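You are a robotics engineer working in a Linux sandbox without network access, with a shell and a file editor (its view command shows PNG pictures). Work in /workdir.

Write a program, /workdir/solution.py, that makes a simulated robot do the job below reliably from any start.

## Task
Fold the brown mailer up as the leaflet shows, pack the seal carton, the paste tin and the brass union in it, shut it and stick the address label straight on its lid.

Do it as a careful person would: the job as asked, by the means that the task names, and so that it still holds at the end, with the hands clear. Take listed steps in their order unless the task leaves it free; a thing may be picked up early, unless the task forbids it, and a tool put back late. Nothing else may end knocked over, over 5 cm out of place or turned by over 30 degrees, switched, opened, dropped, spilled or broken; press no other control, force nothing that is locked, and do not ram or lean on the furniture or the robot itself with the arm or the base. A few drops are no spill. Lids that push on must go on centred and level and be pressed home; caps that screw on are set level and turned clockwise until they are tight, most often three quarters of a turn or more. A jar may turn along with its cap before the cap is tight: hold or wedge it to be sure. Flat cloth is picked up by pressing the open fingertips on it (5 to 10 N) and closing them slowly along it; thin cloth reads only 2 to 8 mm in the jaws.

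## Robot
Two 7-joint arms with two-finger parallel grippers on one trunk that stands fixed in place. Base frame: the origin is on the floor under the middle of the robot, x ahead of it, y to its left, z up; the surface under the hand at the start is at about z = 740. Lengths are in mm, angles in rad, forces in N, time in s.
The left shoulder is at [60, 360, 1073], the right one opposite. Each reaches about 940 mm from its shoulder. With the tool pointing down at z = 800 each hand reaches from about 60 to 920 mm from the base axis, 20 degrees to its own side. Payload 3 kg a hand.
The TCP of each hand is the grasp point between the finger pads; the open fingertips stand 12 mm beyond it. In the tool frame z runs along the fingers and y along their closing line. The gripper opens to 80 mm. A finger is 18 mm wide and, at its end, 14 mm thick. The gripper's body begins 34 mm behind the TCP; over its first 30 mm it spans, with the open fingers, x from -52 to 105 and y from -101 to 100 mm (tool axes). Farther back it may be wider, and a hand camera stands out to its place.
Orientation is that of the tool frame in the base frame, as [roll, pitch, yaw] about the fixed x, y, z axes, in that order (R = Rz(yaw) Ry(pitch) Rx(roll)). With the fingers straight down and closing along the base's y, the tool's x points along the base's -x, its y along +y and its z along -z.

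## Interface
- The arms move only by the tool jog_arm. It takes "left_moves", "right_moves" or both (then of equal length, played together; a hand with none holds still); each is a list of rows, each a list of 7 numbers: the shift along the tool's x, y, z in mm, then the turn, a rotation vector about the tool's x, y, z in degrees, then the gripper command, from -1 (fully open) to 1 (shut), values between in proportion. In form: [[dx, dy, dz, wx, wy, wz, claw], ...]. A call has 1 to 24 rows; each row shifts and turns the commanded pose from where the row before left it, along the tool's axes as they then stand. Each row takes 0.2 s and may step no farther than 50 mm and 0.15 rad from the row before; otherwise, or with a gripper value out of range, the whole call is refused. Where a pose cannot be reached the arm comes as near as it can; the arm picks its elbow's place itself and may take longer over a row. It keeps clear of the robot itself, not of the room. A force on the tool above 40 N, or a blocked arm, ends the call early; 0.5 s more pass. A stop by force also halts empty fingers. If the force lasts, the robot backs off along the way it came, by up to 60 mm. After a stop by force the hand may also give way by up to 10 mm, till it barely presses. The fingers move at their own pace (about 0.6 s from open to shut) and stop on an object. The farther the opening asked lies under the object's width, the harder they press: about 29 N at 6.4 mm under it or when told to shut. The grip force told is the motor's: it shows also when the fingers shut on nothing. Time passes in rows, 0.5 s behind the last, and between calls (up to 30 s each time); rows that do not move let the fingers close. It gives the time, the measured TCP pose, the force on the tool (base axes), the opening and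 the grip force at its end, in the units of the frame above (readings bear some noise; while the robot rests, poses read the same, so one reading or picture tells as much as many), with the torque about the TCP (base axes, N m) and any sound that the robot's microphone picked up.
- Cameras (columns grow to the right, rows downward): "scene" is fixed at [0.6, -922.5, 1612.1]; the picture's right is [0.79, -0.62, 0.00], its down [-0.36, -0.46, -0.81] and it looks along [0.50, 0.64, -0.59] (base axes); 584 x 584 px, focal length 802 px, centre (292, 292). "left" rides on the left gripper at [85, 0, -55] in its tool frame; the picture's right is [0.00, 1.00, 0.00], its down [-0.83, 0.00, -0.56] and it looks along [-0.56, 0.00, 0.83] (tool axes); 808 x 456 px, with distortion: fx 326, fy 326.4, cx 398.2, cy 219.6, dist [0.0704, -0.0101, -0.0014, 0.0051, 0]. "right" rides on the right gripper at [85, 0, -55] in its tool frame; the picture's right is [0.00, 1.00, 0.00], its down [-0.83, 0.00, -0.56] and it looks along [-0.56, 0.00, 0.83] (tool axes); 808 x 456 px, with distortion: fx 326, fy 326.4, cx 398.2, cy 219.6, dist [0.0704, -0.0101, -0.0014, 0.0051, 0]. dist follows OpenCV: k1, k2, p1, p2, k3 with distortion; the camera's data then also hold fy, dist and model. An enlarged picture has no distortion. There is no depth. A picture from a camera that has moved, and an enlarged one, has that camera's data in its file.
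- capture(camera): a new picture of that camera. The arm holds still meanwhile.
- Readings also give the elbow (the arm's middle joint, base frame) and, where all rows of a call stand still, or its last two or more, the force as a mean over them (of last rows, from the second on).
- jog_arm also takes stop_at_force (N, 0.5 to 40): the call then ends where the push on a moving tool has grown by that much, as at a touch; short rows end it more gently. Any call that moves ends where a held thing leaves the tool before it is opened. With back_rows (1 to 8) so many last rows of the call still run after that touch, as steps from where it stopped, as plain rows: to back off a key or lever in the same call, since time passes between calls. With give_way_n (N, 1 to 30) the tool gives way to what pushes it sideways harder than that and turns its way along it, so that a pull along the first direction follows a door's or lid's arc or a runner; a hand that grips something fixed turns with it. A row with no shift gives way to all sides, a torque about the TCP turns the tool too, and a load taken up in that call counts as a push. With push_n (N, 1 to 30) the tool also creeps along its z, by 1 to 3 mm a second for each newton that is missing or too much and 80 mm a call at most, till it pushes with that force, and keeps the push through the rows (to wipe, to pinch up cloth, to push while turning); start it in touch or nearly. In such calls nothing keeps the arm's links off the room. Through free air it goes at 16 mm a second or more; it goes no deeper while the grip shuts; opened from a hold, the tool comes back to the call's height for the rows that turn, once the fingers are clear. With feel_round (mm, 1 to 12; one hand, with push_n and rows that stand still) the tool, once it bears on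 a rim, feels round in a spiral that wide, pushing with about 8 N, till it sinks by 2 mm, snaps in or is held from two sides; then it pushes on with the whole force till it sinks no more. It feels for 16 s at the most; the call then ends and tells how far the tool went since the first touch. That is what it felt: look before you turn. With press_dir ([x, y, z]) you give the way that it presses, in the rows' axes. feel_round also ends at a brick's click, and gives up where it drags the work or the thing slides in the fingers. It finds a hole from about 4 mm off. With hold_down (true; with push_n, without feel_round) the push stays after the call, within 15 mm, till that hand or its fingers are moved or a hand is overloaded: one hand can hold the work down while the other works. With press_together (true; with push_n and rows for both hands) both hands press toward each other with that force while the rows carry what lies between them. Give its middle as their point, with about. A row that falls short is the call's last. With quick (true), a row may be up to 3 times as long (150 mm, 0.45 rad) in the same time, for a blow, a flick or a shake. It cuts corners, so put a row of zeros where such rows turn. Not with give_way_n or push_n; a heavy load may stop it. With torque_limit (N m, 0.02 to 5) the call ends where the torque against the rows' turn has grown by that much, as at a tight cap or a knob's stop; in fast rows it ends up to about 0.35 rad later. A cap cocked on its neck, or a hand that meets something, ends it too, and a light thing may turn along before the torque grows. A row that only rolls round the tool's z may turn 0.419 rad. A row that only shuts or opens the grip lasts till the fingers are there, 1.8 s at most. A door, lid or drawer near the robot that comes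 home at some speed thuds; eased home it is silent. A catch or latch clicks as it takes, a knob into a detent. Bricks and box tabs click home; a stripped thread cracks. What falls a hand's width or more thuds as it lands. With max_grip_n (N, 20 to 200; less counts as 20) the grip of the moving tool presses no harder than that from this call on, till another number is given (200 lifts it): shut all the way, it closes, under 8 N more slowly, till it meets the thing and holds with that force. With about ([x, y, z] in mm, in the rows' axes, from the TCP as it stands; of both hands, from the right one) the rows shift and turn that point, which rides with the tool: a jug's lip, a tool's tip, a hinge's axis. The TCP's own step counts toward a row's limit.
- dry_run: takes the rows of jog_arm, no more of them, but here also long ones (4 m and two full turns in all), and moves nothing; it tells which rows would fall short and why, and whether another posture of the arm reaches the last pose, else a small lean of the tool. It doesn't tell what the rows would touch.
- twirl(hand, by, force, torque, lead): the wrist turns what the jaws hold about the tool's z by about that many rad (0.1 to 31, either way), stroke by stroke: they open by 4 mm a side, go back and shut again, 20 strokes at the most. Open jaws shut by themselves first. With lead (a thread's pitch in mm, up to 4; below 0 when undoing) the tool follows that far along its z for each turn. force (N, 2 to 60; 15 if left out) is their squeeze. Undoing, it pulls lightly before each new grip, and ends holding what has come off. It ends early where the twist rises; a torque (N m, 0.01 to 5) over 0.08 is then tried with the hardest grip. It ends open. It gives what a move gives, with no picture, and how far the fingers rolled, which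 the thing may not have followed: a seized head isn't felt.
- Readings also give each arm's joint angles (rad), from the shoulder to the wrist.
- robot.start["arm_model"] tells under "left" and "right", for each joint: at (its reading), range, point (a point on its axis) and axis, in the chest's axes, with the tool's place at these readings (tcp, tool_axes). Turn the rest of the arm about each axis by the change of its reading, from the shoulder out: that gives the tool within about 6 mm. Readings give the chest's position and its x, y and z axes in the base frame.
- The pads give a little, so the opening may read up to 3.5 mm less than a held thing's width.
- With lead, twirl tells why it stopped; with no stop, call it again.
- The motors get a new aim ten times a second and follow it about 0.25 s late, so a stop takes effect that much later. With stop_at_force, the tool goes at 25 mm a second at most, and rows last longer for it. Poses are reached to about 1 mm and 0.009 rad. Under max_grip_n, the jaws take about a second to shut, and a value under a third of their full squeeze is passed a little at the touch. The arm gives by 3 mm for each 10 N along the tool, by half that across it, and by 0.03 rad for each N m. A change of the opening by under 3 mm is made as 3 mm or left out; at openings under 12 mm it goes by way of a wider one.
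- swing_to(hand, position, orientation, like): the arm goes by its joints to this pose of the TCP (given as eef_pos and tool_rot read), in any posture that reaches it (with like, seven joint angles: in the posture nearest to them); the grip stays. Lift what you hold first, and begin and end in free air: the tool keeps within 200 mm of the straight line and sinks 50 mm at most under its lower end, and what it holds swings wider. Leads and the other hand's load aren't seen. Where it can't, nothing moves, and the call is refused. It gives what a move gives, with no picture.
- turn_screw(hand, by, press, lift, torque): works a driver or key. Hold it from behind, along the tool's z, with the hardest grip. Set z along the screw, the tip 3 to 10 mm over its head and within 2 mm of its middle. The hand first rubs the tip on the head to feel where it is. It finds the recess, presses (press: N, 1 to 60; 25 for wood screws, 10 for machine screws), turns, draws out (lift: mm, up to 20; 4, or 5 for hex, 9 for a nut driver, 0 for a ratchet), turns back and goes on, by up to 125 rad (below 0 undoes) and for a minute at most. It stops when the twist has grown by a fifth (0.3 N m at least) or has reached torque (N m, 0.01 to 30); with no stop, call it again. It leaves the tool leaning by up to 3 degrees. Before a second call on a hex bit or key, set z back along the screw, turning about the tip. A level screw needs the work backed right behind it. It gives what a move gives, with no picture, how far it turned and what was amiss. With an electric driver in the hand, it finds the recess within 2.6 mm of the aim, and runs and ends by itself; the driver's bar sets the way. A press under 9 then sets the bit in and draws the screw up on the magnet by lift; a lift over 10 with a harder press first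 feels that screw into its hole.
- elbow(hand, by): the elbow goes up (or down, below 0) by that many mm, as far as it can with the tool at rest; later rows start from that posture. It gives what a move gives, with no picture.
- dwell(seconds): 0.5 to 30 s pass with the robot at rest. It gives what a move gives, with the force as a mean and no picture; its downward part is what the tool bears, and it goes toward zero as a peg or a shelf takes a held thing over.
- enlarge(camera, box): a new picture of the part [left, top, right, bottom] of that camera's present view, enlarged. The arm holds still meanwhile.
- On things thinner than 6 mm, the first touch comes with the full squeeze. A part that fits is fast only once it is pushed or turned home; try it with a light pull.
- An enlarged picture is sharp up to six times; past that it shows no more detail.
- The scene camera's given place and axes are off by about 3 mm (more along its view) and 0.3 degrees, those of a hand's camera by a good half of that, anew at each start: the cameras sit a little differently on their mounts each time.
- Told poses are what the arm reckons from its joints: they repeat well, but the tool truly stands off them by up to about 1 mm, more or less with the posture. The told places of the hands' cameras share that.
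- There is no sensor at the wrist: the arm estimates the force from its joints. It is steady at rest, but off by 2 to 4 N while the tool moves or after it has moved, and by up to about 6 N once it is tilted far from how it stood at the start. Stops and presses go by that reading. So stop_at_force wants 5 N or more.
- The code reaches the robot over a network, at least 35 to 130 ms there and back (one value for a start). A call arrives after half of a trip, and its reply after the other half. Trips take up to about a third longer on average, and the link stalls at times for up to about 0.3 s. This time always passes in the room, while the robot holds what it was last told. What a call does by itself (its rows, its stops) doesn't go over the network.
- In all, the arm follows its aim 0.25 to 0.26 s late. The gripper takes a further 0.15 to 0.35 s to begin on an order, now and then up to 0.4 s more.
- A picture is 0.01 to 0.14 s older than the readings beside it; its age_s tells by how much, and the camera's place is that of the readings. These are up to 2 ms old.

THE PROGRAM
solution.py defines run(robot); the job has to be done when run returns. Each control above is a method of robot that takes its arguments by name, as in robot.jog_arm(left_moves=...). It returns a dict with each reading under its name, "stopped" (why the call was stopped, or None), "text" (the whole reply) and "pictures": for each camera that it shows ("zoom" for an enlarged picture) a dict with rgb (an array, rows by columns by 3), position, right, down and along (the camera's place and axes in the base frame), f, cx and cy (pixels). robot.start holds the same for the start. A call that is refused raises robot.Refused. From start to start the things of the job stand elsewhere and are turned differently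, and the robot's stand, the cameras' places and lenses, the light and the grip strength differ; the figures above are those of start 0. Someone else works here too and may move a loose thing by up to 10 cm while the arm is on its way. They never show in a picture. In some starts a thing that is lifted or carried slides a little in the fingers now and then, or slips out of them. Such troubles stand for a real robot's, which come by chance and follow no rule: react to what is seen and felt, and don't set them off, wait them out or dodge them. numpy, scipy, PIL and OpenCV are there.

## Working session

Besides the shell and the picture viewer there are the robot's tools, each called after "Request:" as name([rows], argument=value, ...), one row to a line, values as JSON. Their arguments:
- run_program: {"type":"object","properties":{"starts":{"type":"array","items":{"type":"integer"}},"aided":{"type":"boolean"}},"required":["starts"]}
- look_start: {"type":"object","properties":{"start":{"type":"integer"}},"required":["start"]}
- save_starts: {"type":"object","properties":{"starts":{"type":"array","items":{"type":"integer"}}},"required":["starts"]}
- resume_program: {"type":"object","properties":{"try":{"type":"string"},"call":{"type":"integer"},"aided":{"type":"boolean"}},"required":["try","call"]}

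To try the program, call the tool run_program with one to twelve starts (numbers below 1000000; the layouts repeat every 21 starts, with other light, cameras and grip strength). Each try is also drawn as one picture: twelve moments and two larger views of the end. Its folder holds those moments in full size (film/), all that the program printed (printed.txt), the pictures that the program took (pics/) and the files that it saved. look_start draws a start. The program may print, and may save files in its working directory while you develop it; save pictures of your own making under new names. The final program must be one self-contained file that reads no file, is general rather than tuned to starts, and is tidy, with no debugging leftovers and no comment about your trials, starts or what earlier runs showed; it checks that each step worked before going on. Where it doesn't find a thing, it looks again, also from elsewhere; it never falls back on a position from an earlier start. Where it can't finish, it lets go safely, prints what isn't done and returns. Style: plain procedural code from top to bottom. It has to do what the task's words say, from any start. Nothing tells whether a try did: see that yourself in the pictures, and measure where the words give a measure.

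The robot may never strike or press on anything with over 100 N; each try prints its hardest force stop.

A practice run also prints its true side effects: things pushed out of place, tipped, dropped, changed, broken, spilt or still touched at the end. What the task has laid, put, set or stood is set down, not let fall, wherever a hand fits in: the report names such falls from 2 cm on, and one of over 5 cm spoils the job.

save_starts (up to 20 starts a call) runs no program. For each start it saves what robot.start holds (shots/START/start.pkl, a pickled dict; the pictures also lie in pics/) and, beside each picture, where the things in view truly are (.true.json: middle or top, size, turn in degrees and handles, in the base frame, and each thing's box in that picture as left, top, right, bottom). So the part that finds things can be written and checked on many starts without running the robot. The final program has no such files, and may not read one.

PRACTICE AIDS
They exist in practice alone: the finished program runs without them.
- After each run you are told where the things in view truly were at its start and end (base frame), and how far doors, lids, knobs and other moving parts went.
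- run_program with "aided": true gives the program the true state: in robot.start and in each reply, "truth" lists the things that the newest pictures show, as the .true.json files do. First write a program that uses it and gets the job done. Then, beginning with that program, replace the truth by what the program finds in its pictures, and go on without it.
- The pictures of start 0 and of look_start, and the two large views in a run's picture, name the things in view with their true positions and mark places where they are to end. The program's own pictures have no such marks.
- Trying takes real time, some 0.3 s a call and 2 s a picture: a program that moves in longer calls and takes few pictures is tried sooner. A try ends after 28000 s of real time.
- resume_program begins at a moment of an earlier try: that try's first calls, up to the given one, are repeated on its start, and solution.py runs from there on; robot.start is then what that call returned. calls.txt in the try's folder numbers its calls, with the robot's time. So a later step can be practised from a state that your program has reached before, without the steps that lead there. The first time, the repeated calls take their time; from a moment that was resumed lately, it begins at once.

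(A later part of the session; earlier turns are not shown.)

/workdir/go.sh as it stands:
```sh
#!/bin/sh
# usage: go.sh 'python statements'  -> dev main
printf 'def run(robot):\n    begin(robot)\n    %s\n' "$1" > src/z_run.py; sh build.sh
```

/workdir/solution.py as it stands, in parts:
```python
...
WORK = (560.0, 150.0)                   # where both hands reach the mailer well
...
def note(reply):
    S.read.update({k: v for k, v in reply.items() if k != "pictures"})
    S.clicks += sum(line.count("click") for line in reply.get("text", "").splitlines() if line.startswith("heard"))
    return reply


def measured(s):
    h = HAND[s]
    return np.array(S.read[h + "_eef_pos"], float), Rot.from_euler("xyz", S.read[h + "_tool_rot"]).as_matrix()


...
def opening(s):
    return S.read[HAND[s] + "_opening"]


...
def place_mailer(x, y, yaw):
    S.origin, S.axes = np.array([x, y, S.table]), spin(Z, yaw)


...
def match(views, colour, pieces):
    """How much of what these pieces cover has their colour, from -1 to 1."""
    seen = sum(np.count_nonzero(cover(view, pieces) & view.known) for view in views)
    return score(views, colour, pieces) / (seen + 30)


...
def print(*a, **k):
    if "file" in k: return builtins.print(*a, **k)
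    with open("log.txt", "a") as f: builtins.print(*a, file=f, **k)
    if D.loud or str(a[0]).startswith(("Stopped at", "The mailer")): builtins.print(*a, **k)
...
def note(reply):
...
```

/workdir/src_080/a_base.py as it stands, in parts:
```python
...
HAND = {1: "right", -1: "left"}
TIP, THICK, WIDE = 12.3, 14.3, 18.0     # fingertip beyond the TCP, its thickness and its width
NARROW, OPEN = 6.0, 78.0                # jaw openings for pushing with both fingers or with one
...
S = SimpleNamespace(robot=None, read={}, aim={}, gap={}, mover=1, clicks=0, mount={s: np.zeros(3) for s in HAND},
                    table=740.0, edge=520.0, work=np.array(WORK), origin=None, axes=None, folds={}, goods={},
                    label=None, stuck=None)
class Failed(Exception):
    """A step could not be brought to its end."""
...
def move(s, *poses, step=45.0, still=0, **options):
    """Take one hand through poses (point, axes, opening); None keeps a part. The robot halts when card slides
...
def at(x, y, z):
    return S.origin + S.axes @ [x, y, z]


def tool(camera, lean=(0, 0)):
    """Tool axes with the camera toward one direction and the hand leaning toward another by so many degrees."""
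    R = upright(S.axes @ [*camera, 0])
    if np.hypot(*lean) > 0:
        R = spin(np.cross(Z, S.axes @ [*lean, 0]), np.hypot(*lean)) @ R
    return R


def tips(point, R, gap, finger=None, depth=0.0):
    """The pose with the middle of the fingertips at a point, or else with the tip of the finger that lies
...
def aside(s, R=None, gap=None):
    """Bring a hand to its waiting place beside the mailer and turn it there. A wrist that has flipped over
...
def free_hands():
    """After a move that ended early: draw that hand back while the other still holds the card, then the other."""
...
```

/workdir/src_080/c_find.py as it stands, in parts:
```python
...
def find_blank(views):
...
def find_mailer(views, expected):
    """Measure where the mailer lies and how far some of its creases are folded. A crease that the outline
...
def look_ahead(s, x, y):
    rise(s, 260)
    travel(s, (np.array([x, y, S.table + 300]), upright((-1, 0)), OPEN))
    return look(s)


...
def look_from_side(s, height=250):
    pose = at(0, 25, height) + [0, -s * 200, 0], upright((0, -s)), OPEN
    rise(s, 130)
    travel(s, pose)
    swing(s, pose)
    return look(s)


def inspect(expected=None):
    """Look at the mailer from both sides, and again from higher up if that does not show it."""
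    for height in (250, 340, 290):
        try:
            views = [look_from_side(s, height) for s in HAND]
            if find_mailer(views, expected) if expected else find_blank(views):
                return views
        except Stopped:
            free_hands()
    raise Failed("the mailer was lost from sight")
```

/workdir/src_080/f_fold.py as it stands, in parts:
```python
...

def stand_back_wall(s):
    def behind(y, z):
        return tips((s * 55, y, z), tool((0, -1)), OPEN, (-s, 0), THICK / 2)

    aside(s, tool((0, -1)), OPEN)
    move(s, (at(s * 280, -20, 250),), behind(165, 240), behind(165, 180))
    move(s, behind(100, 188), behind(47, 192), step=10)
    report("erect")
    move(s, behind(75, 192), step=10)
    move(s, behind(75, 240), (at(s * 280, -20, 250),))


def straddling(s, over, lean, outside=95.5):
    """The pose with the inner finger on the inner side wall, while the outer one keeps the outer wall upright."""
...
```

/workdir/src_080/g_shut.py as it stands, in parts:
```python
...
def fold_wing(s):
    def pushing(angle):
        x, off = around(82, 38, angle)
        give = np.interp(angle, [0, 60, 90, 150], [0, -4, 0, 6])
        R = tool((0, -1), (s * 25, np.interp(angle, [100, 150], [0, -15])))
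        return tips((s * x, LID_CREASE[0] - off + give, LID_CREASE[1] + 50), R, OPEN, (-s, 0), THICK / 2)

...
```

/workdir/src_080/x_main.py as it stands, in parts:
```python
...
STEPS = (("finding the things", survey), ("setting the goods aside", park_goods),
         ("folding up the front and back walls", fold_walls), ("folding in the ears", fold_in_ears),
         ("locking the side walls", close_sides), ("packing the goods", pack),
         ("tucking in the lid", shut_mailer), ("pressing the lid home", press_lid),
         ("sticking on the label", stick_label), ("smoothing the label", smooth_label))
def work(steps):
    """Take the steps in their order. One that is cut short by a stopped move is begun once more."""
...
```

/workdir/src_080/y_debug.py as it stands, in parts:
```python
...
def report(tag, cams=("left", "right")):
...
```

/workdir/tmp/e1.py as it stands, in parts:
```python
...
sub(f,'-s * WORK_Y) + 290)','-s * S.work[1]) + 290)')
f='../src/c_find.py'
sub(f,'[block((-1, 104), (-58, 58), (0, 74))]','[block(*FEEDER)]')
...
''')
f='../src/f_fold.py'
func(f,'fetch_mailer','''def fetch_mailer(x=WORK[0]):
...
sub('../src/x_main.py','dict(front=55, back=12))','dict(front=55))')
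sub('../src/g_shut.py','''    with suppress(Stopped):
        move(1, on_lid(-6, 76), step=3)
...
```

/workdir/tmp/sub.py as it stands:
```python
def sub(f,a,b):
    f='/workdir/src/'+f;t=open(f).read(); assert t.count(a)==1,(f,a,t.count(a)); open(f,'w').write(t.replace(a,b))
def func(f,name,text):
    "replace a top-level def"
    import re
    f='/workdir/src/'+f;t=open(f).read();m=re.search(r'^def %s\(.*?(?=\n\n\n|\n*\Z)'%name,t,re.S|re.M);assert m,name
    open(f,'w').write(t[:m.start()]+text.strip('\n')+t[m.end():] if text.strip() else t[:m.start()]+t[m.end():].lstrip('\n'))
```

View /workdir/tmp/b.png

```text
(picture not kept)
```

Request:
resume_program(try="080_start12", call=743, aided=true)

```text
start 12: the program ran to its end; ended at 1235 s after 60 calls; force stops 2, the hardest at 40 N; side effects: spk mailer right side is still touched; spk mailer right inner is still touched; picture: runs/081_start12/film.png
truly, at the start (base frame, mm): brown mailer middle [631.0, -132.0, 741.0], turned 96.0 degrees; seal carton middle [495.0, 158.0, 748.0], turned 77.0 degrees; brown mailer inside top [627.0, -133.0, 743.0], turned 96.0 degrees; paste tin middle [661.0, 274.0, 748.0], turned -25.0 degrees; brass union middle [754.0, 260.0, 748.0], turned -170.0 degrees; address label middle [735.0, -439.0, 815.0], turned -68.0 degrees; brown mailer right inner wall middle [612.0, 53.0, 741.0], turned to 0.0 degrees (shut 90.0, open 0.0); brown mailer left lid wing middle [479.0, -252.0, 741.0], turned to 0.0 degrees (shut 90.0, open 0.0); brown mailer left back ear middle [562.0, -253.0, 741.0], turned to 0.0 degrees (shut 90.0, open 0.0); brown mailer lid middle [469.0, -149.0, 741.0], turned to -0.0 degrees (shut 90.0, open 0.0); brown mailer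 back wall middle [549.0, -141.0, 741.0], turned to -0.0 degrees (shut 90.0, open 0.0); brown mailer right wall top middle [615.0, 22.0, 741.0], turned to 0.0 degrees (shut 90.0, open 0.0); brown mailer left outer wall middle [644.0, -254.0, 741.0], turned to -0.0 degrees (shut 90.0, open 0.0); brown mailer left wall top middle [647.0, -286.0, 741.0], turned to 0.0 degrees (shut 90.0, open 0.0); brown mailer tuck flap middle [392.0, -157.0, 741.0], turned to -0.0 degrees (shut 90.0, open 0.0); brown mailer right outer wall middle [619.0, -10.0, 741.0], turned to -0.0 degrees (shut 90.0, open 0.0)
truly, at the end (base frame, mm): brown mailer middle [572.0, 154.0, 742.0], turned -89.0 degrees; paste tin middle [584.0, 120.0, 752.0], turned -38.0 degrees; brass union middle [549.0, 137.0, 751.0], turned -93.0 degrees; address label middle [735.0, -439.0, 815.0], turned -68.0 degrees; brown mailer right front ear middle [543.0, 63.0, 769.0], turned to 89.5 degrees (shut 90.0, open 0.0); brown mailer right inner wall middle [573.0, 67.0, 771.0], turned to 90.9 degrees (shut 90.0, open 0.0); brown mailer right outer wall middle [573.0, 61.0, 771.0], turned to 89.6 degrees (shut 90.0, open 0.0); brown mailer right wall top middle [573.0, 64.0, 800.0], turned to 89.5 degrees (shut 90.0, open 0.0); brown mailer right back ear middle [604.0, 64.0, 769.0], turned to 89.5 degrees (shut 90.0, open 0.0); brown mailer front wall middle [518.0, 153.0, 770.0], turned to 90.1 degrees (shut 90.0, open 0.0); brown mailer right lid wing middle [625.0, 52.0, 852.0], turned to 0.0 degrees (shut 90.0, open 0.0); brown mailer back wall middle [625.0, 155.0, 771.0], turned to 89.3 degrees (shut 90.0, open 0.0); brown mailer lid middle [623.0, 155.0, 851.0], turned to 3.9 degrees (shut 90.0, open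 0.0); brown mailer left inner wall middle [570.0, 241.0, 771.0], turned to 94.1 degrees (shut 90.0, open 0.0); brown mailer left wall top middle [570.0, 244.0, 800.0], turned to 86.2 degrees (shut 90.0, open 0.0); brown mailer left outer wall middle [570.0, 248.0, 771.0], turned to 89.6 degrees (shut 90.0, open 0.0)
truly, parts that move: brown mailer right inner wall turns from 90 (shut) to 0 (open) degrees: 0 at the start, 0 to 109.2 on the way, 90.9 at the end; brown mailer left lid wing turns from 90 (shut) to 0 (open) degrees: 0 at the start, 0 to 163.6 on the way, 96.6 at the end; brown mailer left back ear turns from 90 (shut) to 0 (open) degrees: 0 at the start, -22.2 to 160.4 on the way, 89.5 at the end; brown mailer lid turns from 90 (shut) to 0 (open) degrees: -0 at the start, -0.4 to 9.9 on the way, 3.9 at the end; brown mailer back wall turns from 90 (shut) to 0 (open) degrees: -0 at the start, -0 to 145.7 on the way, 89.3 at the end; brown mailer right wall top turns from 90 (shut) to 0 (open) degrees: 0 at the start, -0.2 to 98.7 on the way, 89.5 at the end; brown mailer left outer wall turns from 90 (shut) to 0 (open) degrees: -0 at the start, -0 to 90.5 on the way, 89.6 at the end; brown mailer left wall top turns from 90 (shut) to 0 (open) degrees: 0 at the start, 0 to 99.2 on the way, 86.2 at the end
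start          t=1188 Ltop=86 | d [-0. -1.  1.] -89.0 0 L [1. 0. 1.] R [-2. -1. -0.] o 78 78
  bite t=1200 9.6
held           t=1201 b=89 f=90 Linner=94 | d [-1. -1.  2.] -89.0 0 L [ 0. -0.  2.] R [-2. -0.  5.] o 78 10
aside          t=1205 b=89 f=90 Linner=94 | d [-1. -1.  2.] -89.0 0 L [-1.  1.  2.] R [-3.  1.  4.] o 78 10
-25            t=1207 f=90 Ltop=86 | d [-1. -1.  2.] -89.0 0 L [-1.  1.  1.] R [-3.  1.  4.] o 78 10
0              t=1208 f=90 Ltop=86 | d [-1. -1.  2.] -89.0 0 L [1. 1. 2.] R [-3.  1.  4.] o 78 10
20             t=1210 f=90 Lwing=6 Ltop=86 | d [-2. -2.  2.] -88.0 0 L [-0.  2.  1.] R [-2.  1.  5.] o 78 10
40             t=1211 f=90 Lwing=16 Ltop=86 | d [-2. -3.  2.] -88.0 1 L [-4.  4.  1.] R [-1.  0.  5.] o 77 10
60             t=1212 f=90 Lwing=46 Ltop=86 | d [-2. -4.  4.] -88.0 1 L [-2.  4.  2.] R [-1. -1.  6.] o 77 10
80             t=1214 Linner=94 Lwing=68 Ltop=86 | d [-2. -4.  5.] -88.0 2 L [-4.  3.  1.] R [ 0. -1.  5.] o 77 10
100            t=1215 Linner=94 Lwing=77 Ltop=86 | d [-1. -2.  8.] -89.0 4 L [-11.   2.   8.] R [ 5. -4.  7.] o 78 10
120            t=1216 Linner=94 Lwing=86 Ltop=86 | d [ 1.  3. 12.] -91.0 6 L [-14.   0.   9.] R [ 8. -3.  8.] o 78 11
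140            t=1218 Linner=94 Lwing=94 Ltop=86 | d [ 3.  9. 16.] -94.0 9 L [-17.   1.  14.] R [10. -3.  6.] o 78 12
160            t=1219 Linner=94 Lwing=156 Ltop=86 | d [1. 6. 4.] -92.0 2 L [-2.  1.  2.] R [-2.  2.  3.] o 77 10
130            t=1230 Linner=94 Lwing=132 Ltop=86 | d [-0.  1.  2.] -90.0 0 L [ 1. -1.  2.] R [-3.  3.  2.] o 78 10
100            t=1231 Linner=94 Lwing=103 Ltop=86 | d [-1.  0.  2.] -89.0 0 L [ 0. -1.  2.] R [-2.  1.  3.] o 78 10
60             t=1232 f=90 Lwing=97 Ltop=86 | d [-1.  0.  2.] -89.0 0 L [1. 1. 2.] R [-3.  2.  2.] o 78 10
aside          t=1235 b=89 f=90 Linner=94 lid=4 | d [-1.  0.  2.] -89.0 0 L [ 0. -1.  2.] R [-1.  0.  4.] o 78 10
```

```bash
cd /workdir
cat src/d_goods.py; tail -22 runs/081_start12/joints.txt | cut -c1-70
```

```text
# ---------------------------------------------------------------- the goods

# Where each good goes in the mailer, and how far the hand leans there to keep clear of the open lid.
SLOTS = {"brass union": (15, -29, 0), "paste tin": (31, 9, 10), "seal carton": (-36, -8, 0)}


def grasp(spot, closing, lean, height, gap):
    """The left hand's pose over a spot, closing along a heading and leaning toward its camera."""
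    camera = unit(160 + wrap(closing + 90 - 160, 180))
    R = spin(np.cross(Z, [*camera, 0]), lean) @ upright(camera)
    return np.array([*spot, S.table + height + 6]) - (TIP - 6) * R[:, 2], R, gap


def clearance(point, pieces):
    """How far a point of the table lies from the nearest of some pieces, seen from above."""
    return min(-cv2.pointPolygonTest(cv2.convexHull(piece[:, :2].astype(np.float32)), tuple(map(float, point)), True)
               for piece in pieces)


def other_goods(name):
    return [placed([good_shape(other)], *spot, yaw)[0] for other, (spot, yaw) in S.goods.items() if other != name]


def far_lean(spot):
    """The hand reaches far spots only when it leans back toward the robot."""
    return float(np.clip((np.linalg.norm(spot - SHOULDER) - 770) / 3.5, 0, 26))


def easiest_grip(name):
    """The closing heading and the width across which a good is taken with room for both fingers."""
    (spot, yaw), (long, short) = S.goods[name], SIZE[name]
    across = heading(spot - SHOULDER) + 90

    def merit(grip):
        closing, width = grip
        room = min(clearance(spot + k * (width / 2 + 15) * unit(closing), other_goods(name)) for k in (1, -1))
        return min(room, 22) - abs(wrap(closing - across, 180)) * (0.03 + far_lean(spot) / 100)

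    grips = [(across + a, long) for a in range(0, 180, 15)] if long == short else [(yaw, long), (yaw + 90, short)]
    return max(grips, key=merit)


def seek_good(name):
    """Look for a good from farther up, round the spot where it was last seen."""
    spot = S.goods[name][0]
    for dx, dy in ((-40, 0), (-130, 60), (-100, -70), (30, 40)):
        found = find_goods([look_ahead(-1, np.clip(spot[0] + dx, 440, 760), spot[1] + dy)], spot, 230)
        if name in found:
            S.goods[name] = found[name]
            return
    raise Failed("the %s was lost from sight" % name)


def pick(name, grip, lean=0.0):
    """Look at a good from close by and take it off the table. Gives the closing heading, the width and the lean."""
    for _ in range(4):
        spot = S.goods[name][0]
        closing, width = grip(name)
        leaning = max(lean, far_lean(spot))
        travel(-1, grasp(spot, closing, leaning, 70, OPEN))
        found = find_goods([look(-1)], spot, 180)
        if name not in found:
            seek_good(name)
            continue
        S.goods[name] = found[name]
        if np.linalg.norm(found[name][0] - spot) < 15 and abs(wrap(grip(name)[0] - closing, 180)) < 20:
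            spot, closing = found[name][0], grip(name)[0]
            travel(-1, grasp(spot, closing, leaning, 30, width + 16))
            move(-1, grasp(spot, closing, leaning, 5, None), step=5, stop_at_force=10)
            move(-1, (None, None, 0), still=7, max_grip_n=20)
            log("grip", name, width, opening(-1))
            if not width - 5 < opening(-1) < width + 4:
                raise Stopped("the %s is not in the jaws" % name)
            move(-1, grasp(spot, closing, leaning, 29, None), step=12)
            return closing, width, leaning
    raise Failed("the %s did not stay where it was seen" % name)


def release(gap):
    move(-1, (None, None, gap), still=3, max_grip_n=200)


def let_go(gap):
    """After a move that ended early: a good that is still in the jaws is lowered till it rests, and let go."""
    if S.gap[-1] == 0 and opening(-1) > 15:
        with suppress(Stopped):
            move(-1, (np.append(S.aim[-1][0][:2], S.table + 16),), step=5, stop_at_force=8)
    release(gap)
    S.aim[-1] = measured(-1)


def parking_merit(name, place):
    """How well a spot lies out of the way of the blank, of the hands and of the other goods; 0 is good enough."""
    x, y = place
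    blank = [at(0, 0, 0) + piece @ S.axes.T for piece in mailer({})]
    return min(0, x - 715, 850 - x, y - 355, 490 - y, np.linalg.norm(place - work_middle()) - 280,
               clearance(place, other_goods(name)) - 58, clearance(place, blank) - 40)


def work_middle():
    """Where the blank's middle lies when its front wall overhangs the table's edge."""
    return np.array([S.edge + 70 + MIDDLE[1], S.work[1]])


def park_goods():
    """Set the goods down where the folding will not disturb them."""
    places = [np.array([x, y], float) for x in range(725, 841, 15) for y in range(365, 486, 15)]
    aside(1)
    for _ in range(10):
        merits = {name: parking_merit(name, spot) for name, (spot, _) in S.goods.items()}
        name = min(merits, key=merits.get)
        if merits[name] > -8:
            return
        try:
            closing, width, lean = pick(name, easiest_grip)
            spot, yaw = S.goods[name]
            place = max(places, key=lambda place: parking_merit(name, place) + abs(place - [780, 425]).sum() / 200)
            move(-1, grasp(place, closing, lean, 29, 0), step=30)
            move(-1, grasp(place, closing, lean, 6, 0), step=8)
            S.goods[name] = place, yaw
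            release(width + 16)
            rise(-1, 80)
        except Stopped:
            let_go(OPEN)
            S.goods[name] = S.aim[-1][0][:2], S.goods[name][1]
            seek_good(name)
    raise Failed("the goods could not be cleared from the blank's way")


def packing_grip(name):
    """The carton goes into the mailer held across its short side, the union by its ends."""
    yaw, (long, short) = S.goods[name][1], SIZE[name]
    return {"seal carton": (yaw + 90, short), "brass union": (yaw, long)}.get(name) or easiest_grip(name)


def in_mailer(name):
    """The outline of a good in the mailer's frame."""
    spot, yaw = S.goods[name]
    return (placed([good_shape(name)], *spot, yaw)[0] - S.origin) @ S.axes


def lies_inside(name):
    return np.all(np.abs(in_mailer(name).mean(0)[:2]) < (90, HALF))


def lies_well(name):
    """Whether a good leaves room for the wings and the tuck flap, which come down inside the walls."""
    x, y, _ = in_mailer(name).T
    return lies_inside(name) and np.abs(x).max() < 77 and y.min() > -45


def reaching_in(x, y, z, lean, gap, turn=0.0):
    """The left hand's pose in the mailer, closing along its long side; z counts from the least height at which
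    the hand's body clears the rim."""
    return tips((x, y - 0.18 * lean * max(z, 0) / 10, 16 + 0.43 * lean + z), tool(unit(turn - 90), (0, -lean)), gap)


def pass_the_lid():
    """Bring the left hand to a place from which it can go both before and behind the open lid."""
    rise(-1, 190)
    move(-1, (at(-260, -40, S.aim[-1][0][2] - S.table),))
    swing(-1, S.aim[-1])


def look_in(names):
    """Measure the open mailer from above, and those of some goods that are seen in it."""
    if (S.aim[-1][0] - S.origin) @ S.axes[:, 1] > 20:
        pass_the_lid()
    for x in (-20, -45, 5):
        rise(-1, 190)
        travel(-1, tips((x, -66, 185), tool((-1, 0)), OPEN))
        view = look(-1)
        if find_mailer([view], {"lid": 0}):
            found = {name: lie for name, lie in find_goods([view], S.origin[:2], 130).items() if name in names}
            S.goods.update(found)
            return found
    raise Failed("the mailer was lost from sight")


def bring_over(name):
    """Take a good off the table and carry it over the rim. It stays low as long as it can, in case it slips."""
    _, y, lean = SLOTS[name]
    pass_the_lid()
    _, width, lean = pick(name, packing_grip, lean)
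    travel(-1, reaching_in(-255, 110, 14 - 0.43 * lean, lean, 0))
    move(-1, reaching_in(-255, y, 14 - 0.43 * lean, lean, 0), reaching_in(-205, y - 10, 16, lean, 0))
    move(-1, reaching_in(-150, y - 10, 62, lean, 0), reaching_in(*SLOTS[name][:2], 62, lean, 0))
    return width, lean


def take_up(name):
    """Take hold of a good that lies in the mailer, and lift it over the others."""
    (x, y, _), (long, short) = in_mailer(name).mean(0), SIZE[name]
    yaw = wrap(S.goods[name][1] - heading(S.axes[:, 0]), 180) * (long != short)
    width, turn = (long if abs(yaw) < 45 else short), np.clip(wrap(yaw, 90), -15, 15)
    gap = min(width + 10 + long * np.sin(np.radians(abs(wrap(yaw, 90) - turn))), OPEN)
    x, y = np.clip(x, gap / 2 - 60, 60 - gap / 2), np.clip(y, -38, 12)
    lean = np.clip(y + 3, 0, 10)
    travel(-1, reaching_in(x, min(y, -10), 130, lean, gap, turn))
    move(-1, reaching_in(x, y, 60, lean, gap, turn), reaching_in(x, y, 25, lean, gap, turn), step=25)
    with suppress(Stopped):
        move(-1, reaching_in(x, y, -2, lean, gap, turn), step=4, stop_at_force=6)
    move(-1, (None, None, 0), still=7, max_grip_n=20)
    log("regrip", name, width, opening(-1))
    if opening(-1) < short - 5:
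        raise Stopped("the %s is not in the jaws" % name)
    move(-1, (S.aim[-1][0] + 22 * Z,), step=8)
    move(-1, reaching_in(*SLOTS[name][:2], 22, lean, 0), step=12)
    return opening(-1), lean


def pack():
    """Set the goods into the mailer one by one. One that slips is sought and taken up again."""
    set_down = set()
    fetch_mailer()
    aside(1)
    for _ in range(9):
        name = next((name for name in SLOTS if name not in set_down or not lies_well(name)), None)
        if name is None:
            return pass_the_lid()
        set_down.discard(name)
        try:
            width, lean = take_up(name) if lies_inside(name) else bring_over(name)
            move(-1, reaching_in(*SLOTS[name][:2], 22, lean, 0), step=25)
            move(-1, reaching_in(*SLOTS[name][:2], 2.5, lean, 0), step=4, stop_at_force=8)
            release(width + 6)
            set_down.add(name)
        except Stopped:
            let_go(min(opening(-1) + 8, OPEN))
        if S.aim[-1][0][2] < S.table + 110:
            S.goods[name] = S.aim[-1][0][:2], S.goods[name][1]
            back_off(-1, 70)
        if name not in look_in({name, *set_down}):
            set_down.discard(name)
            seek_good(name)
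        log("packed", {n: in_mailer(n).mean(0)[0] for n in set_down}, {n: in_mailer(n).mean(0)[1] for n in set_down})
    raise Failed("the goods could not all be set into the mailer")
1195.7 [0.36, 0.28, -0.5, 2.34, 0.26, 0.57, -1.89] [1.31, 0.6, -0.54, 
1197.3 [0.36, 0.28, -0.5, 2.34, 0.26, 0.57, -1.89] [1.2, 0.74, -0.45, 
1199.7 [0.36, 0.28, -0.5, 2.34, 0.26, 0.57, -1.89] [1.2, 0.74, -0.45, 
1200.8 [0.36, 0.28, -0.5, 2.34, 0.26, 0.57, -1.89] [1.2, 0.74, -0.45, 
1201.9 [0.36, 0.28, -0.5, 2.34, 0.26, 0.57, -1.89] [1.2, 0.74, -0.45, 
1204.9 [0.28, 0.36, -0.56, 2.21, 0.8, 0.92, -0.83] [1.2, 0.74, -0.45, 
1206.8 [0.39, 0.55, -0.42, 2.0, 0.92, 0.86, -0.64] [1.2, 0.74, -0.45, 
1208.3 [0.39, 0.51, -0.43, 2.06, 0.92, 0.84, -0.68] [1.2, 0.74, -0.45,
1209.7 [0.4, 0.48, -0.43, 2.1, 0.92, 0.83, -0.69] [1.2, 0.74, -0.45, 2
1211.0 [0.4, 0.45, -0.42, 2.16, 0.93, 0.8, -0.7] [1.2, 0.74, -0.45, 2.
1212.5 [0.42, 0.41, -0.42, 2.21, 0.93, 0.77, -0.7] [1.2, 0.74, -0.45, 
1213.8 [0.44, 0.4, -0.4, 2.23, 0.94, 0.76, -0.69] [1.2, 0.74, -0.44, 2
1215.2 [0.43, 0.39, -0.39, 2.23, 0.97, 0.76, -0.7] [1.19, 0.74, -0.44,
1216.5 [0.43, 0.36, -0.34, 2.27, 1.11, 0.65, -0.8] [1.2, 0.74, -0.45, 
1217.8 [0.42, 0.36, -0.29, 2.29, 1.28, 0.56, -0.95] [1.2, 0.74, -0.46,
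1219.1 [0.45, 0.39, -0.26, 2.26, 1.34, 0.48, -0.97] [1.2, 0.75, -0.45,
1228.0 [0.45, 0.39, -0.26, 2.26, 1.33, 0.46, -0.96] [1.2, 0.75, -0.45,
1229.5 [0.45, 0.37, -0.31, 2.28, 1.16, 0.56, -0.83] [1.2, 0.75, -0.45,
1230.8 [0.48, 0.4, -0.41, 2.23, 0.96, 0.74, -0.68] [1.2, 0.75, -0.45, 
1232.5 [0.43, 0.41, -0.43, 2.21, 0.94, 0.78, -0.71] [1.2, 0.75, -0.45,
1233.7 [0.45, 0.34, -0.45, 2.22, 0.87, 0.8, -0.65] [1.2, 0.75, -0.45, 
1234.9 [0.26, 0.36, -0.54, 2.21, 0.8, 0.92, -0.83] [1.2, 0.75, -0.45, 
```

```bash
cd /workdir; cat src/e_square.py src/h_label.py; cat tmp/sub.py
```

```text
# ---------------------------------------------------------------- laying the blank square at the table's edge

# Edges at which a finger turns the blank anticlockwise, each as a point and the way it is pushed.
PUSHES = (((195, -49.5), (0, 1)), ((-195, 49.5), (0, -1)), ((77, 235), (-1, 0)), ((131, 174), (-1, 0)),
          ((-139.5, -77), (1, 0)), ((100, -110), (0, 1)))


def touch(s, pose, newtons, hold=False):
    """Come down to a pose that is a little above a surface, and press on that surface."""
    rise(s, 130)
    travel(s, drawn_back(pose, 110))
    move(s, drawn_back(pose, 12))
    move(s, pose, step=6)
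    press(s, newtons, hold)


def slide_blank(shift):
    """Drag the blank under two fingertips. They slip on it by about a third."""
    aside(-1)
    R = spin(Y, -14) @ upright((-1, 0))
    touch(1, (at(*MIDDLE) + 9 * Z - TIP * R[:, 2], R, OPEN), 10)
    way = shift * min(1.45, 190 / np.linalg.norm(shift))
    move(1, (S.aim[1][0] + [*way, 0],), step=6, push_n=10)
    back_off(1, 120)


def turn_blank(degrees):
    """Pin the blank's middle with the right hand and push one of its edges round with the left."""
    way, middle = np.sign(degrees), at(*MIDDLE)
    first, last = -2.0, np.degrees(np.arccos((S.edge + 28 - middle[0]) / 200))

    def stroke(push):
        """How far a push can go, between the right arm's place and the table's edge, and how handy it lies."""
        direction = heading(at(way * push[0][0], push[0][1], 0) - middle)
        room = (last - direction if way > 0 else direction - first) * (first <= direction <= last)
        return min(room, abs(degrees)), -abs(direction - 75)

    push = max(PUSHES, key=stroke)
    (x, y), (dx, dy) = push
    ahead = S.axes @ [way * dx, dy, 0]
    R = spin(np.cross(Z, ahead), 12) @ upright(way * np.cross(ahead, Z))
    contact = at(way * x, y, 10) - (NARROW / 2 + THICK) * ahead - TIP * R[:, 2]
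    aside(-1)
    pin = spin(X, 24) @ upright((0, -1))
    touch(1, (middle + 10 * Z - TIP * pin[:, 2], pin, NARROW), 9, hold=True)
    touch(-1, (contact - 8 * ahead, R, NARROW), 6)
    contact[2] = measured(-1)[0][2] + 0.4
    back_off(-1, 6)
    move(-1, (contact - 8 * ahead, R), step=1.5)
    turns = [spin(Z, way * a) for a in np.linspace(0, stroke(push)[0] + 2, 2 + int(stroke(push)[0] / 4))]
    move(-1, *[(middle + T @ (contact - middle), T @ R) for T in turns], step=8)
    move(-1, (S.aim[-1][0] - 5 * turns[-1] @ ahead + 6 * Z,), step=4)
    back_off(-1, 120)
    aside(-1)
    back_off(1, 120)


def square_blank():
    for _ in range(14):
        inspect()
        shift, turn = work_middle() - at(*MIDDLE)[:2], wrap(-90 - heading(S.axes[:, 0]))
        try:
            if not (-35 if abs(turn) > 3.5 else -8) < shift[0] < 8 or abs(shift[1]) > 15:
                slide_blank(shift)
            elif abs(turn) > 3.5:
                turn_blank(turn)
            else:
                return
        except Stopped:
            free_hands()
    raise Failed("the blank could not be laid square at the table's edge")


# ---------------------------------------------------------------- the label

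SLANT = 38.0                            # how far the fingers point down while they hold the label
DROOP = 3.5                             # how much farther the label hangs down from them
BEYOND = 25.0                           # how far the middle of the held label should lie beyond the fingertips
PEELING = (1.3, 1.2, -1.3, 2.5, 2.4, 1.4, -3.5)     # the arm's postures for so slanted a hand: at the feeder,
LAYING = (1.7, 1.0, -0.9, 1.9, -0.6, 0.2, 0.3)      # with the wrist turned over, and at the mailer


def label_hold(point, along, gap):
    """The right hand's pose with its fingertips at a point, pointing along a heading and closing from above."""
    R = spin(np.cross([*unit(along), 0], Z), 90 - SLANT) @ upright(unit(along - 90))
    return point - TIP * R[:, 2], R, gap


def seek_label():
    """Measure the label on its feeder from close by; if it is not there, look for it from farther off."""
    back, height = 30, 190
    for farther in (60, 140, 0, 100):
        spot = S.label[:2]
        pose = np.array([*(spot - back * unit(S.label[2])), S.table + height]), upright((-1, 0)), OPEN
        rise(1, 190)
        travel(1, pose)
        swing(1, pose)
        found = find_label([look(1)])
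        if found and height == 190 and np.linalg.norm(S.label[:2] - spot) < 25:
            return
        back, height = (30, 190) if found else (farther, 300)
    raise Failed("the label was not seen on its feeder")


def peel_label():
    along = S.label[2]
    ahead = np.append(unit(along), 0)
    end = np.append(S.label[:2], S.table + 81) - 21 * ahead
    above = label_hold(end - 50 * ahead + 110 * Z, along, 34)
    swing(1, above, PEELING)
    move(1, above, label_hold(end - 35 * ahead, along, 34))
    move(1, label_hold(end, along, 34), step=10)
    move(1, (None, None, 0), still=5)
    show("grip")
    move(1, *[label_hold(end + 11 * k * Z + 0.6 * k * k * ahead, along, 0) for k in (1, 2, 3, 4)], step=3)
    move(1, (S.aim[1][0] + 30 * Z,), step=8)
    rise(1, 210)
    show("free")


def over_lid(y, z, gap=0, lie=(0, BEYOND, 0)):
    """The pose that holds the label over the lid, whichever way it lies in the fingers."""
    p, R, _ = label_hold(at(0, y, LID_TOP + z), heading(S.axes[:, 1]), gap)
    Q = R @ spin(Y, -lie[2])
    return p + (TIP + BEYOND) * R[:, 2] - Q @ [lie[0], 0, TIP + lie[1]], Q, gap


def label_lie():
    """How the label lies in the fingers, seen face on against the lid: across them, beyond their tips, and turned."""
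    def held(across, beyond, turn):
        sheet = block((-27, 27), (0,), (-37, 37)) @ spin(Y, turn).T + [across, 0, beyond]
        return [(sheet @ spin(X, -DROOP).T + TIP * Z) @ R.T + p]

    aside(-1, tool((0, 1)), OPEN)
    swing(1, over_lid(15, 170), LAYING)
    move(1, over_lid(15, 170), over_lid(15, 90), step=25)
    move(1, over_lid(15, 58), step=10)
    p, R = measured(1)
    for x, y in ((-60, 110), (-130, 90)):
        rise(-1, 260)
        travel(-1, tips((x, y, 260), tool((0, 1)), OPEN))
        view = look(-1)
        lie = fit(lambda *lie: score([view], "paper", held(*lie)), [(0, BEYOND, 0)], (4, 4, 5))
        log("lie", lie, match([view], "paper", held(*lie)), R.T @ (D.truth["address label"]["centre"] - p) - TIP * Z, D.truth["address label"]["yaw"] - heading(S.axes[:, 0]))
        if match([view], "paper", held(*lie)) > 0.4 and np.all(np.abs(lie - (0, BEYOND, 0)) < (20, 15, 25)):
            return lie
    raise Stopped("the label is not in the fingers")


def lay_label(lie):
    """Lay the label down from its far end, pin it there with the left hand and draw the right one out."""
    def held(*way):
        return [over_lid(*point, lie=lie) for point in way]

    pin = tips((-8, 22, LID_TOP + 12), tool((-1, 0), (-35, 12)), 70, (0, -1), THICK / 2)
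    move(-1, (at(-290, 60, 260),))
    aside(-1, pin[1], 70)
    move(1, *held((-11, 46)), step=10)
    with suppress(Stopped):
        move(1, *held((-11, 39), (-16, 32), (-21, 22), (-24, 13)), step=2)
    show("low")
    move(-1, drawn_back(pin, 70), drawn_back(pin, 15))
    move(-1, (pin[0] - 9 * Z,), step=3)
    move(-1, (pin[0] - 12 * Z,), step=1)
    show("pinned")
    move(1, *held((-24, 13, 8)), still=3)
    move(1, *held((-33, 15, 10), (-52, 15, 12)), step=2)
    show("back")
    move(1, *held((-75, 35, 12)), step=10)
    move(-1, (pin[0] + 10 * Z,), step=5)
    back_off(-1, 70)
    aside(-1)
    move(1, *held((-75, 150, 12)))
    swing(1, (at(200, 25, 250), tool((1, 0))))
    show("off")


def label_on_lid():
    """Measure where the label lies on the lid and how far it is turned there."""
    def stuck(x, y, turn):
        return placed([block((-27, 27), (-37, 37), (LID_TOP,))], *at(x, y, 0)[:2], heading(S.axes[:, 0]) + turn)

    views = inspect(dict(lid=90))
    S.stuck = fit(lambda *lie: score(views, "paper", stuck(*lie)), [(x, 0, 0) for x in range(-40, 41, 20)], (5, 5, 5))
    log("on lid", S.stuck, match(views, "paper", stuck(*S.stuck)), S.axes.T @ (D.truth["address label"]["centre"] - S.origin), D.truth["address label"]["yaw"] - D.truth["brown mailer"]["yaw"])
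    return match(views, "paper", stuck(*S.stuck)) > 0.5


def smooth_label():
    """Press the label on all over."""
    def over(y, gap, z):
        return tips((S.stuck[0], S.stuck[1] + y, LID_TOP + z), tool((0, -1)), gap)

    aside(-1)
    travel(1, over(28, NARROW, 60))
    for gap, row in ((NARROW, (28, 10, -9, -27)), (26, (-27, -9, 10, 28))):
        for y in row:
            move(1, over(y, gap, 10), step=15)
            move(1, over(y, gap, 3), step=4)
            press(1, 8)
            back_off(1, 10)
    show("smooth")
    aside(1)
    if not label_on_lid() or np.any(np.abs(S.stuck) > (20, 14, 6)):
        raise Failed("the label does not lie straight on the middle of the lid")


def stick_label():
    for _ in range(3):
        try:
            seek_label()
            peel_label()
            if not any(find_mailer([look_from_side(-1, height)], dict(lid=90)) for height in (250, 340)):
                raise Failed("the mailer was lost from sight")
            checkpoint("peeled")
            lay_label(label_lie())
        except Stopped:
            free_hands()
        if label_on_lid():
            return
    raise Failed("the label could not be brought onto the lid")
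def sub(f,a,b):
    f='/workdir/src/'+f;t=open(f).read(); assert t.count(a)==1,(f,a,t.count(a)); open(f,'w').write(t.replace(a,b))
def func(f,name,text):
    "replace a top-level def"
    import re
    f='/workdir/src/'+f;t=open(f).read();m=re.search(r'^def %s\(.*?(?=\n\n\n|\n*\Z)'%name,t,re.S|re.M);assert m,name
    open(f,'w').write(t[:m.start()]+text.strip('\n')+t[m.end():] if text.strip() else t[:m.start()]+t[m.end():].lstrip('\n'))
```

```bash
cd /workdir/tmp; python3 - <<'E'
from sub import *
sub('g_shut.py','R = tool((0, -1), (s * 25, np.interp(angle, [100, 150], [0, -15])))','R = tool((0, -1), (s * 26, np.interp(angle, [25, 65], [0, -17])))')
func('c_find.py','inspect','''
def inspect(expected=None):
    """Look at the mailer from both sides, and again from higher up if that does not show it. The lid's wings
    show their angle only from above."""
    for height in (250, 340, 290):
        try:
            views = [look_ahead(-1, *S.origin[:2])] if any("wing" in name for name in expected or ()) else []
            views += [look_from_side(s, height) for s in HAND]
            if find_mailer(views, expected) if expected else find_blank(views):
                return views
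        except Stopped:
            free_hands()
    raise Failed("the mailer was lost from sight")
''')
sub('c_find.py','views += [look_from_side(s, height) for s in HAND]','views += [look_from_side(s, height) for s in (-1, 1)]')
func('f_fold.py','stand_back_wall','''
def stand_back_wall(s):
    """Push the lid forward at its top, till the back wall stands upright again."""
    def behind(y, z):
        return tips((s * 55, y, z), tool((0, -1), (s * 18, 0)), OPEN, (-s, 0), THICK / 2)

    aside(s, behind(0, 0)[1], OPEN)
    move(s, (at(s * 280, -20, 250),), behind(150, 236), behind(152, 182))
    move(s, behind(100, 188), behind(47, 192), step=10)
    report("erect")
    move(s, behind(75, 192), step=10)
    move(s, behind(75, 240), (at(s * 280, -20, 250),))
''')
E
cd ..; ./res.sh 080_start12 pack 'D.loud=True; D.k=100
    work(STEPS[6:8])'
```

```text
call 743
```

Request:
resume_program(try="080_start12", call=743, aided=true)

```text
start 12: the program ran to its end; ended at 1465 s after 159 calls; force stops 0; side effects: none; picture: runs/082_start12/film.png
truly, at the start (base frame, mm): brown mailer middle [631.0, -132.0, 741.0], turned 96.0 degrees; seal carton middle [495.0, 158.0, 748.0], turned 77.0 degrees; brown mailer inside top [627.0, -133.0, 743.0], turned 96.0 degrees; paste tin middle [661.0, 274.0, 748.0], turned -25.0 degrees; brass union middle [754.0, 260.0, 748.0], turned -170.0 degrees; address label middle [735.0, -439.0, 815.0], turned -68.0 degrees; brown mailer right inner wall middle [612.0, 53.0, 741.0], turned to 0.0 degrees (shut 90.0, open 0.0); brown mailer left lid wing middle [479.0, -252.0, 741.0], turned to 0.0 degrees (shut 90.0, open 0.0); brown mailer left back ear middle [562.0, -253.0, 741.0], turned to 0.0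 degrees (shut 90.0, open 0.0); brown mailer lid middle [469.0, -149.0, 741.0], turned to -0.0 degrees (shut 90.0, open 0.0); brown mailer back wall middle [549.0, -141.0, 741.0], turned to -0.0 degrees (shut 90.0, open 0.0); brown mailer right wall top middle [615.0, 22.0, 741.0], turned to 0.0 degrees (shut 90.0, open 0.0); brown mailer left outer wall middle [644.0, -254.0, 741.0], turned to -0.0 degrees (shut 90.0, open 0.0); brown mailer left wall top middle [647.0, -286.0, 741.0], turned to 0.0 degrees (shut 90.0, open 0.0); brown mailer tuck flap middle [392.0, -157.0, 741.0], turned to -0.0 degrees (shut 90.0, open 0.0); brown mailer right outer wall middle [619.0, -10.0, 741.0], turned to -0.0 degrees (shut 90.0, open 0.0)
truly, at the end (base frame, mm): address label middle [735.0, -439.0, 815.0], turned -68.0 degrees; brown mailer right wall top middle [578.0, 70.0, 800.0], turned to 88.3 degrees (shut 90.0, open 0.0); brown mailer left wall top middle [559.0, 250.0, 800.0], turned to 86.3 degrees (shut 90.0, open 0.0); brown mailer right outer wall middle [578.0, 67.0, 771.0], turned to 89.5 degrees (shut 90.0, open 0.0); brown mailer right lid wing middle [578.0, 80.0, 776.0], turned to 93.4 degrees (shut 90.0, open 0.0); brown mailer left outer wall middle [559.0, 253.0, 771.0], turned to 89.6 degrees (shut 90.0, open 0.0); brown mailer right inner wall middle [577.0, 74.0, 771.0], turned to 91.0 degrees (shut 90.0, open 0.0); brown mailer left lid wing middle [561.0, 240.0, 776.0], turned to 95.3 degrees (shut 90.0, open 0.0); brown mailer left inner wall middle [559.0, 247.0, 771.0], turned to 93.9 degrees (shut 90.0, open 0.0); brown mailer lid middle [569.0, 160.0, 797.0], turned to 91.5 degrees (shut 90.0, open 0.0); brown mailer back wall middle [621.0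, 166.0, 771.0], turned to 91.1 degrees (shut 90.0, open 0.0); brown mailer front wall middle [515.0, 155.0, 770.0], turned to 89.4 degrees (shut 90.0, open 0.0); brown mailer tuck flap middle [518.0, 155.0, 769.0], turned to 88.1 degrees (shut 90.0, open 0.0)
truly, parts that move: brown mailer right inner wall turns from 90 (shut) to 0 (open) degrees: 0 at the start, 0 to 91 on the way, 91 at the end; brown mailer left lid wing turns from 90 (shut) to 0 (open) degrees: 0 at the start, 0 to 163.8 on the way, 95.3 at the end; brown mailer left back ear turns from 90 (shut) to 0 (open) degrees: 0 at the start, 0 to 89.5 on the way, 89.5 at the end; brown mailer lid turns from 90 (shut) to 0 (open) degrees: -0 at the start, -1.4 to 91.5 on the way, 91.5 at the end; brown mailer back wall turns from 90 (shut) to 0 (open) degrees: -0 at the start, -0 to 91.3 on the way, 91.1 at the end; brown mailer right wall top turns from 90 (shut) to 0 (open) degrees: 0 at the start, 0 to 89.5 on the way, 88.3 at the end; brown mailer left outer wall turns from 90 (shut) to 0 (open) degrees: -0 at the start, -0 to 89.8 on the way, 89.6 at the end; brown mailer left wall top turns from 90 (shut) to 0 (open) degrees: 0 at the start, 0 to 86.4 on the way, 86.3 at the end
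  bite t=1201 9.6
  mailer t=1250 [571. 155. -89.] err [ 0.6 -0.2  0.2] 0.93 Lwing=96/95 lid=-2/-1 tuck flap=1/1
== wing-1: call 780 t=1252 v103
  bite t=1264 9.6
  mailer t=1318 [572. 155. -88.] err [0.5 0.8 0.7] 0.94 Rwing=95/94 lid=-2/-1 tuck flap=3/1
== wing1: call 817 t=1321 v106
  bite t=1339 3.0
  mailer t=1373 [573. 154. -87.] err [ 1.5  0.8 -0.1] 0.95 lid=-1/-1 tuck flap=48/49
== tuck: call 846 t=1374 v108
  mailer t=1430 [568. 158. -84.] err [ 0.4 -0.   0.2] 0.97 lid=84/83 tuck flap=95/96
== tucked: call 882 t=1432 v110
== shut_mailer: call 883 t=1433 v110
  lid height t=1455 58.77
  mailer t=1463 [569. 160. -84.] err [ 0.9  0.3 -0.3] 0.97 lid=90/92 tuck flap=90/88
== press_lid: call 902 t=1465 v112
The mailer is folded, packed, shut and labelled.
```

```bash
cd /workdir
cat >> src/x_main.py <<'E'


def run(robot):
    S.robot = robot
    note(robot.start)
    for s in HAND:
        S.aim[s], S.gap[s] = measured(s), opening(s)
    place_mailer(*WORK, -90)
    work(STEPS)
E
cat > final.sh <<'E'
#!/bin/sh
# builds the stripped solution.py
python3 - <<'P'
import glob,re,ast
t=''.join(open(f).read() for f in sorted(glob.glob('/workdir/src/[a-x]_*.py')))
t=''.join(l for l in t.splitlines(True) if not re.match(r'\s*(report|show|log|debug_stop|checkpoint|dev_look)\(',l))
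ast.parse(t); assert not re.search(r'\bD\.|\b(report|show|debug_stop|checkpoint|dev_look)\(',t)
open('/workdir/solution.py','w').write(t); print(len(t.splitlines()),'lines; longest',max(map(len,t.splitlines())))
P
python3 -m pyflakes solution.py 2>&1 | head
E
chmod +x final.sh; ./final.sh; ./go.sh 'work(STEPS)'
```

```text
1516 lines; longest 125
python3.13: No module named pyflakes
```

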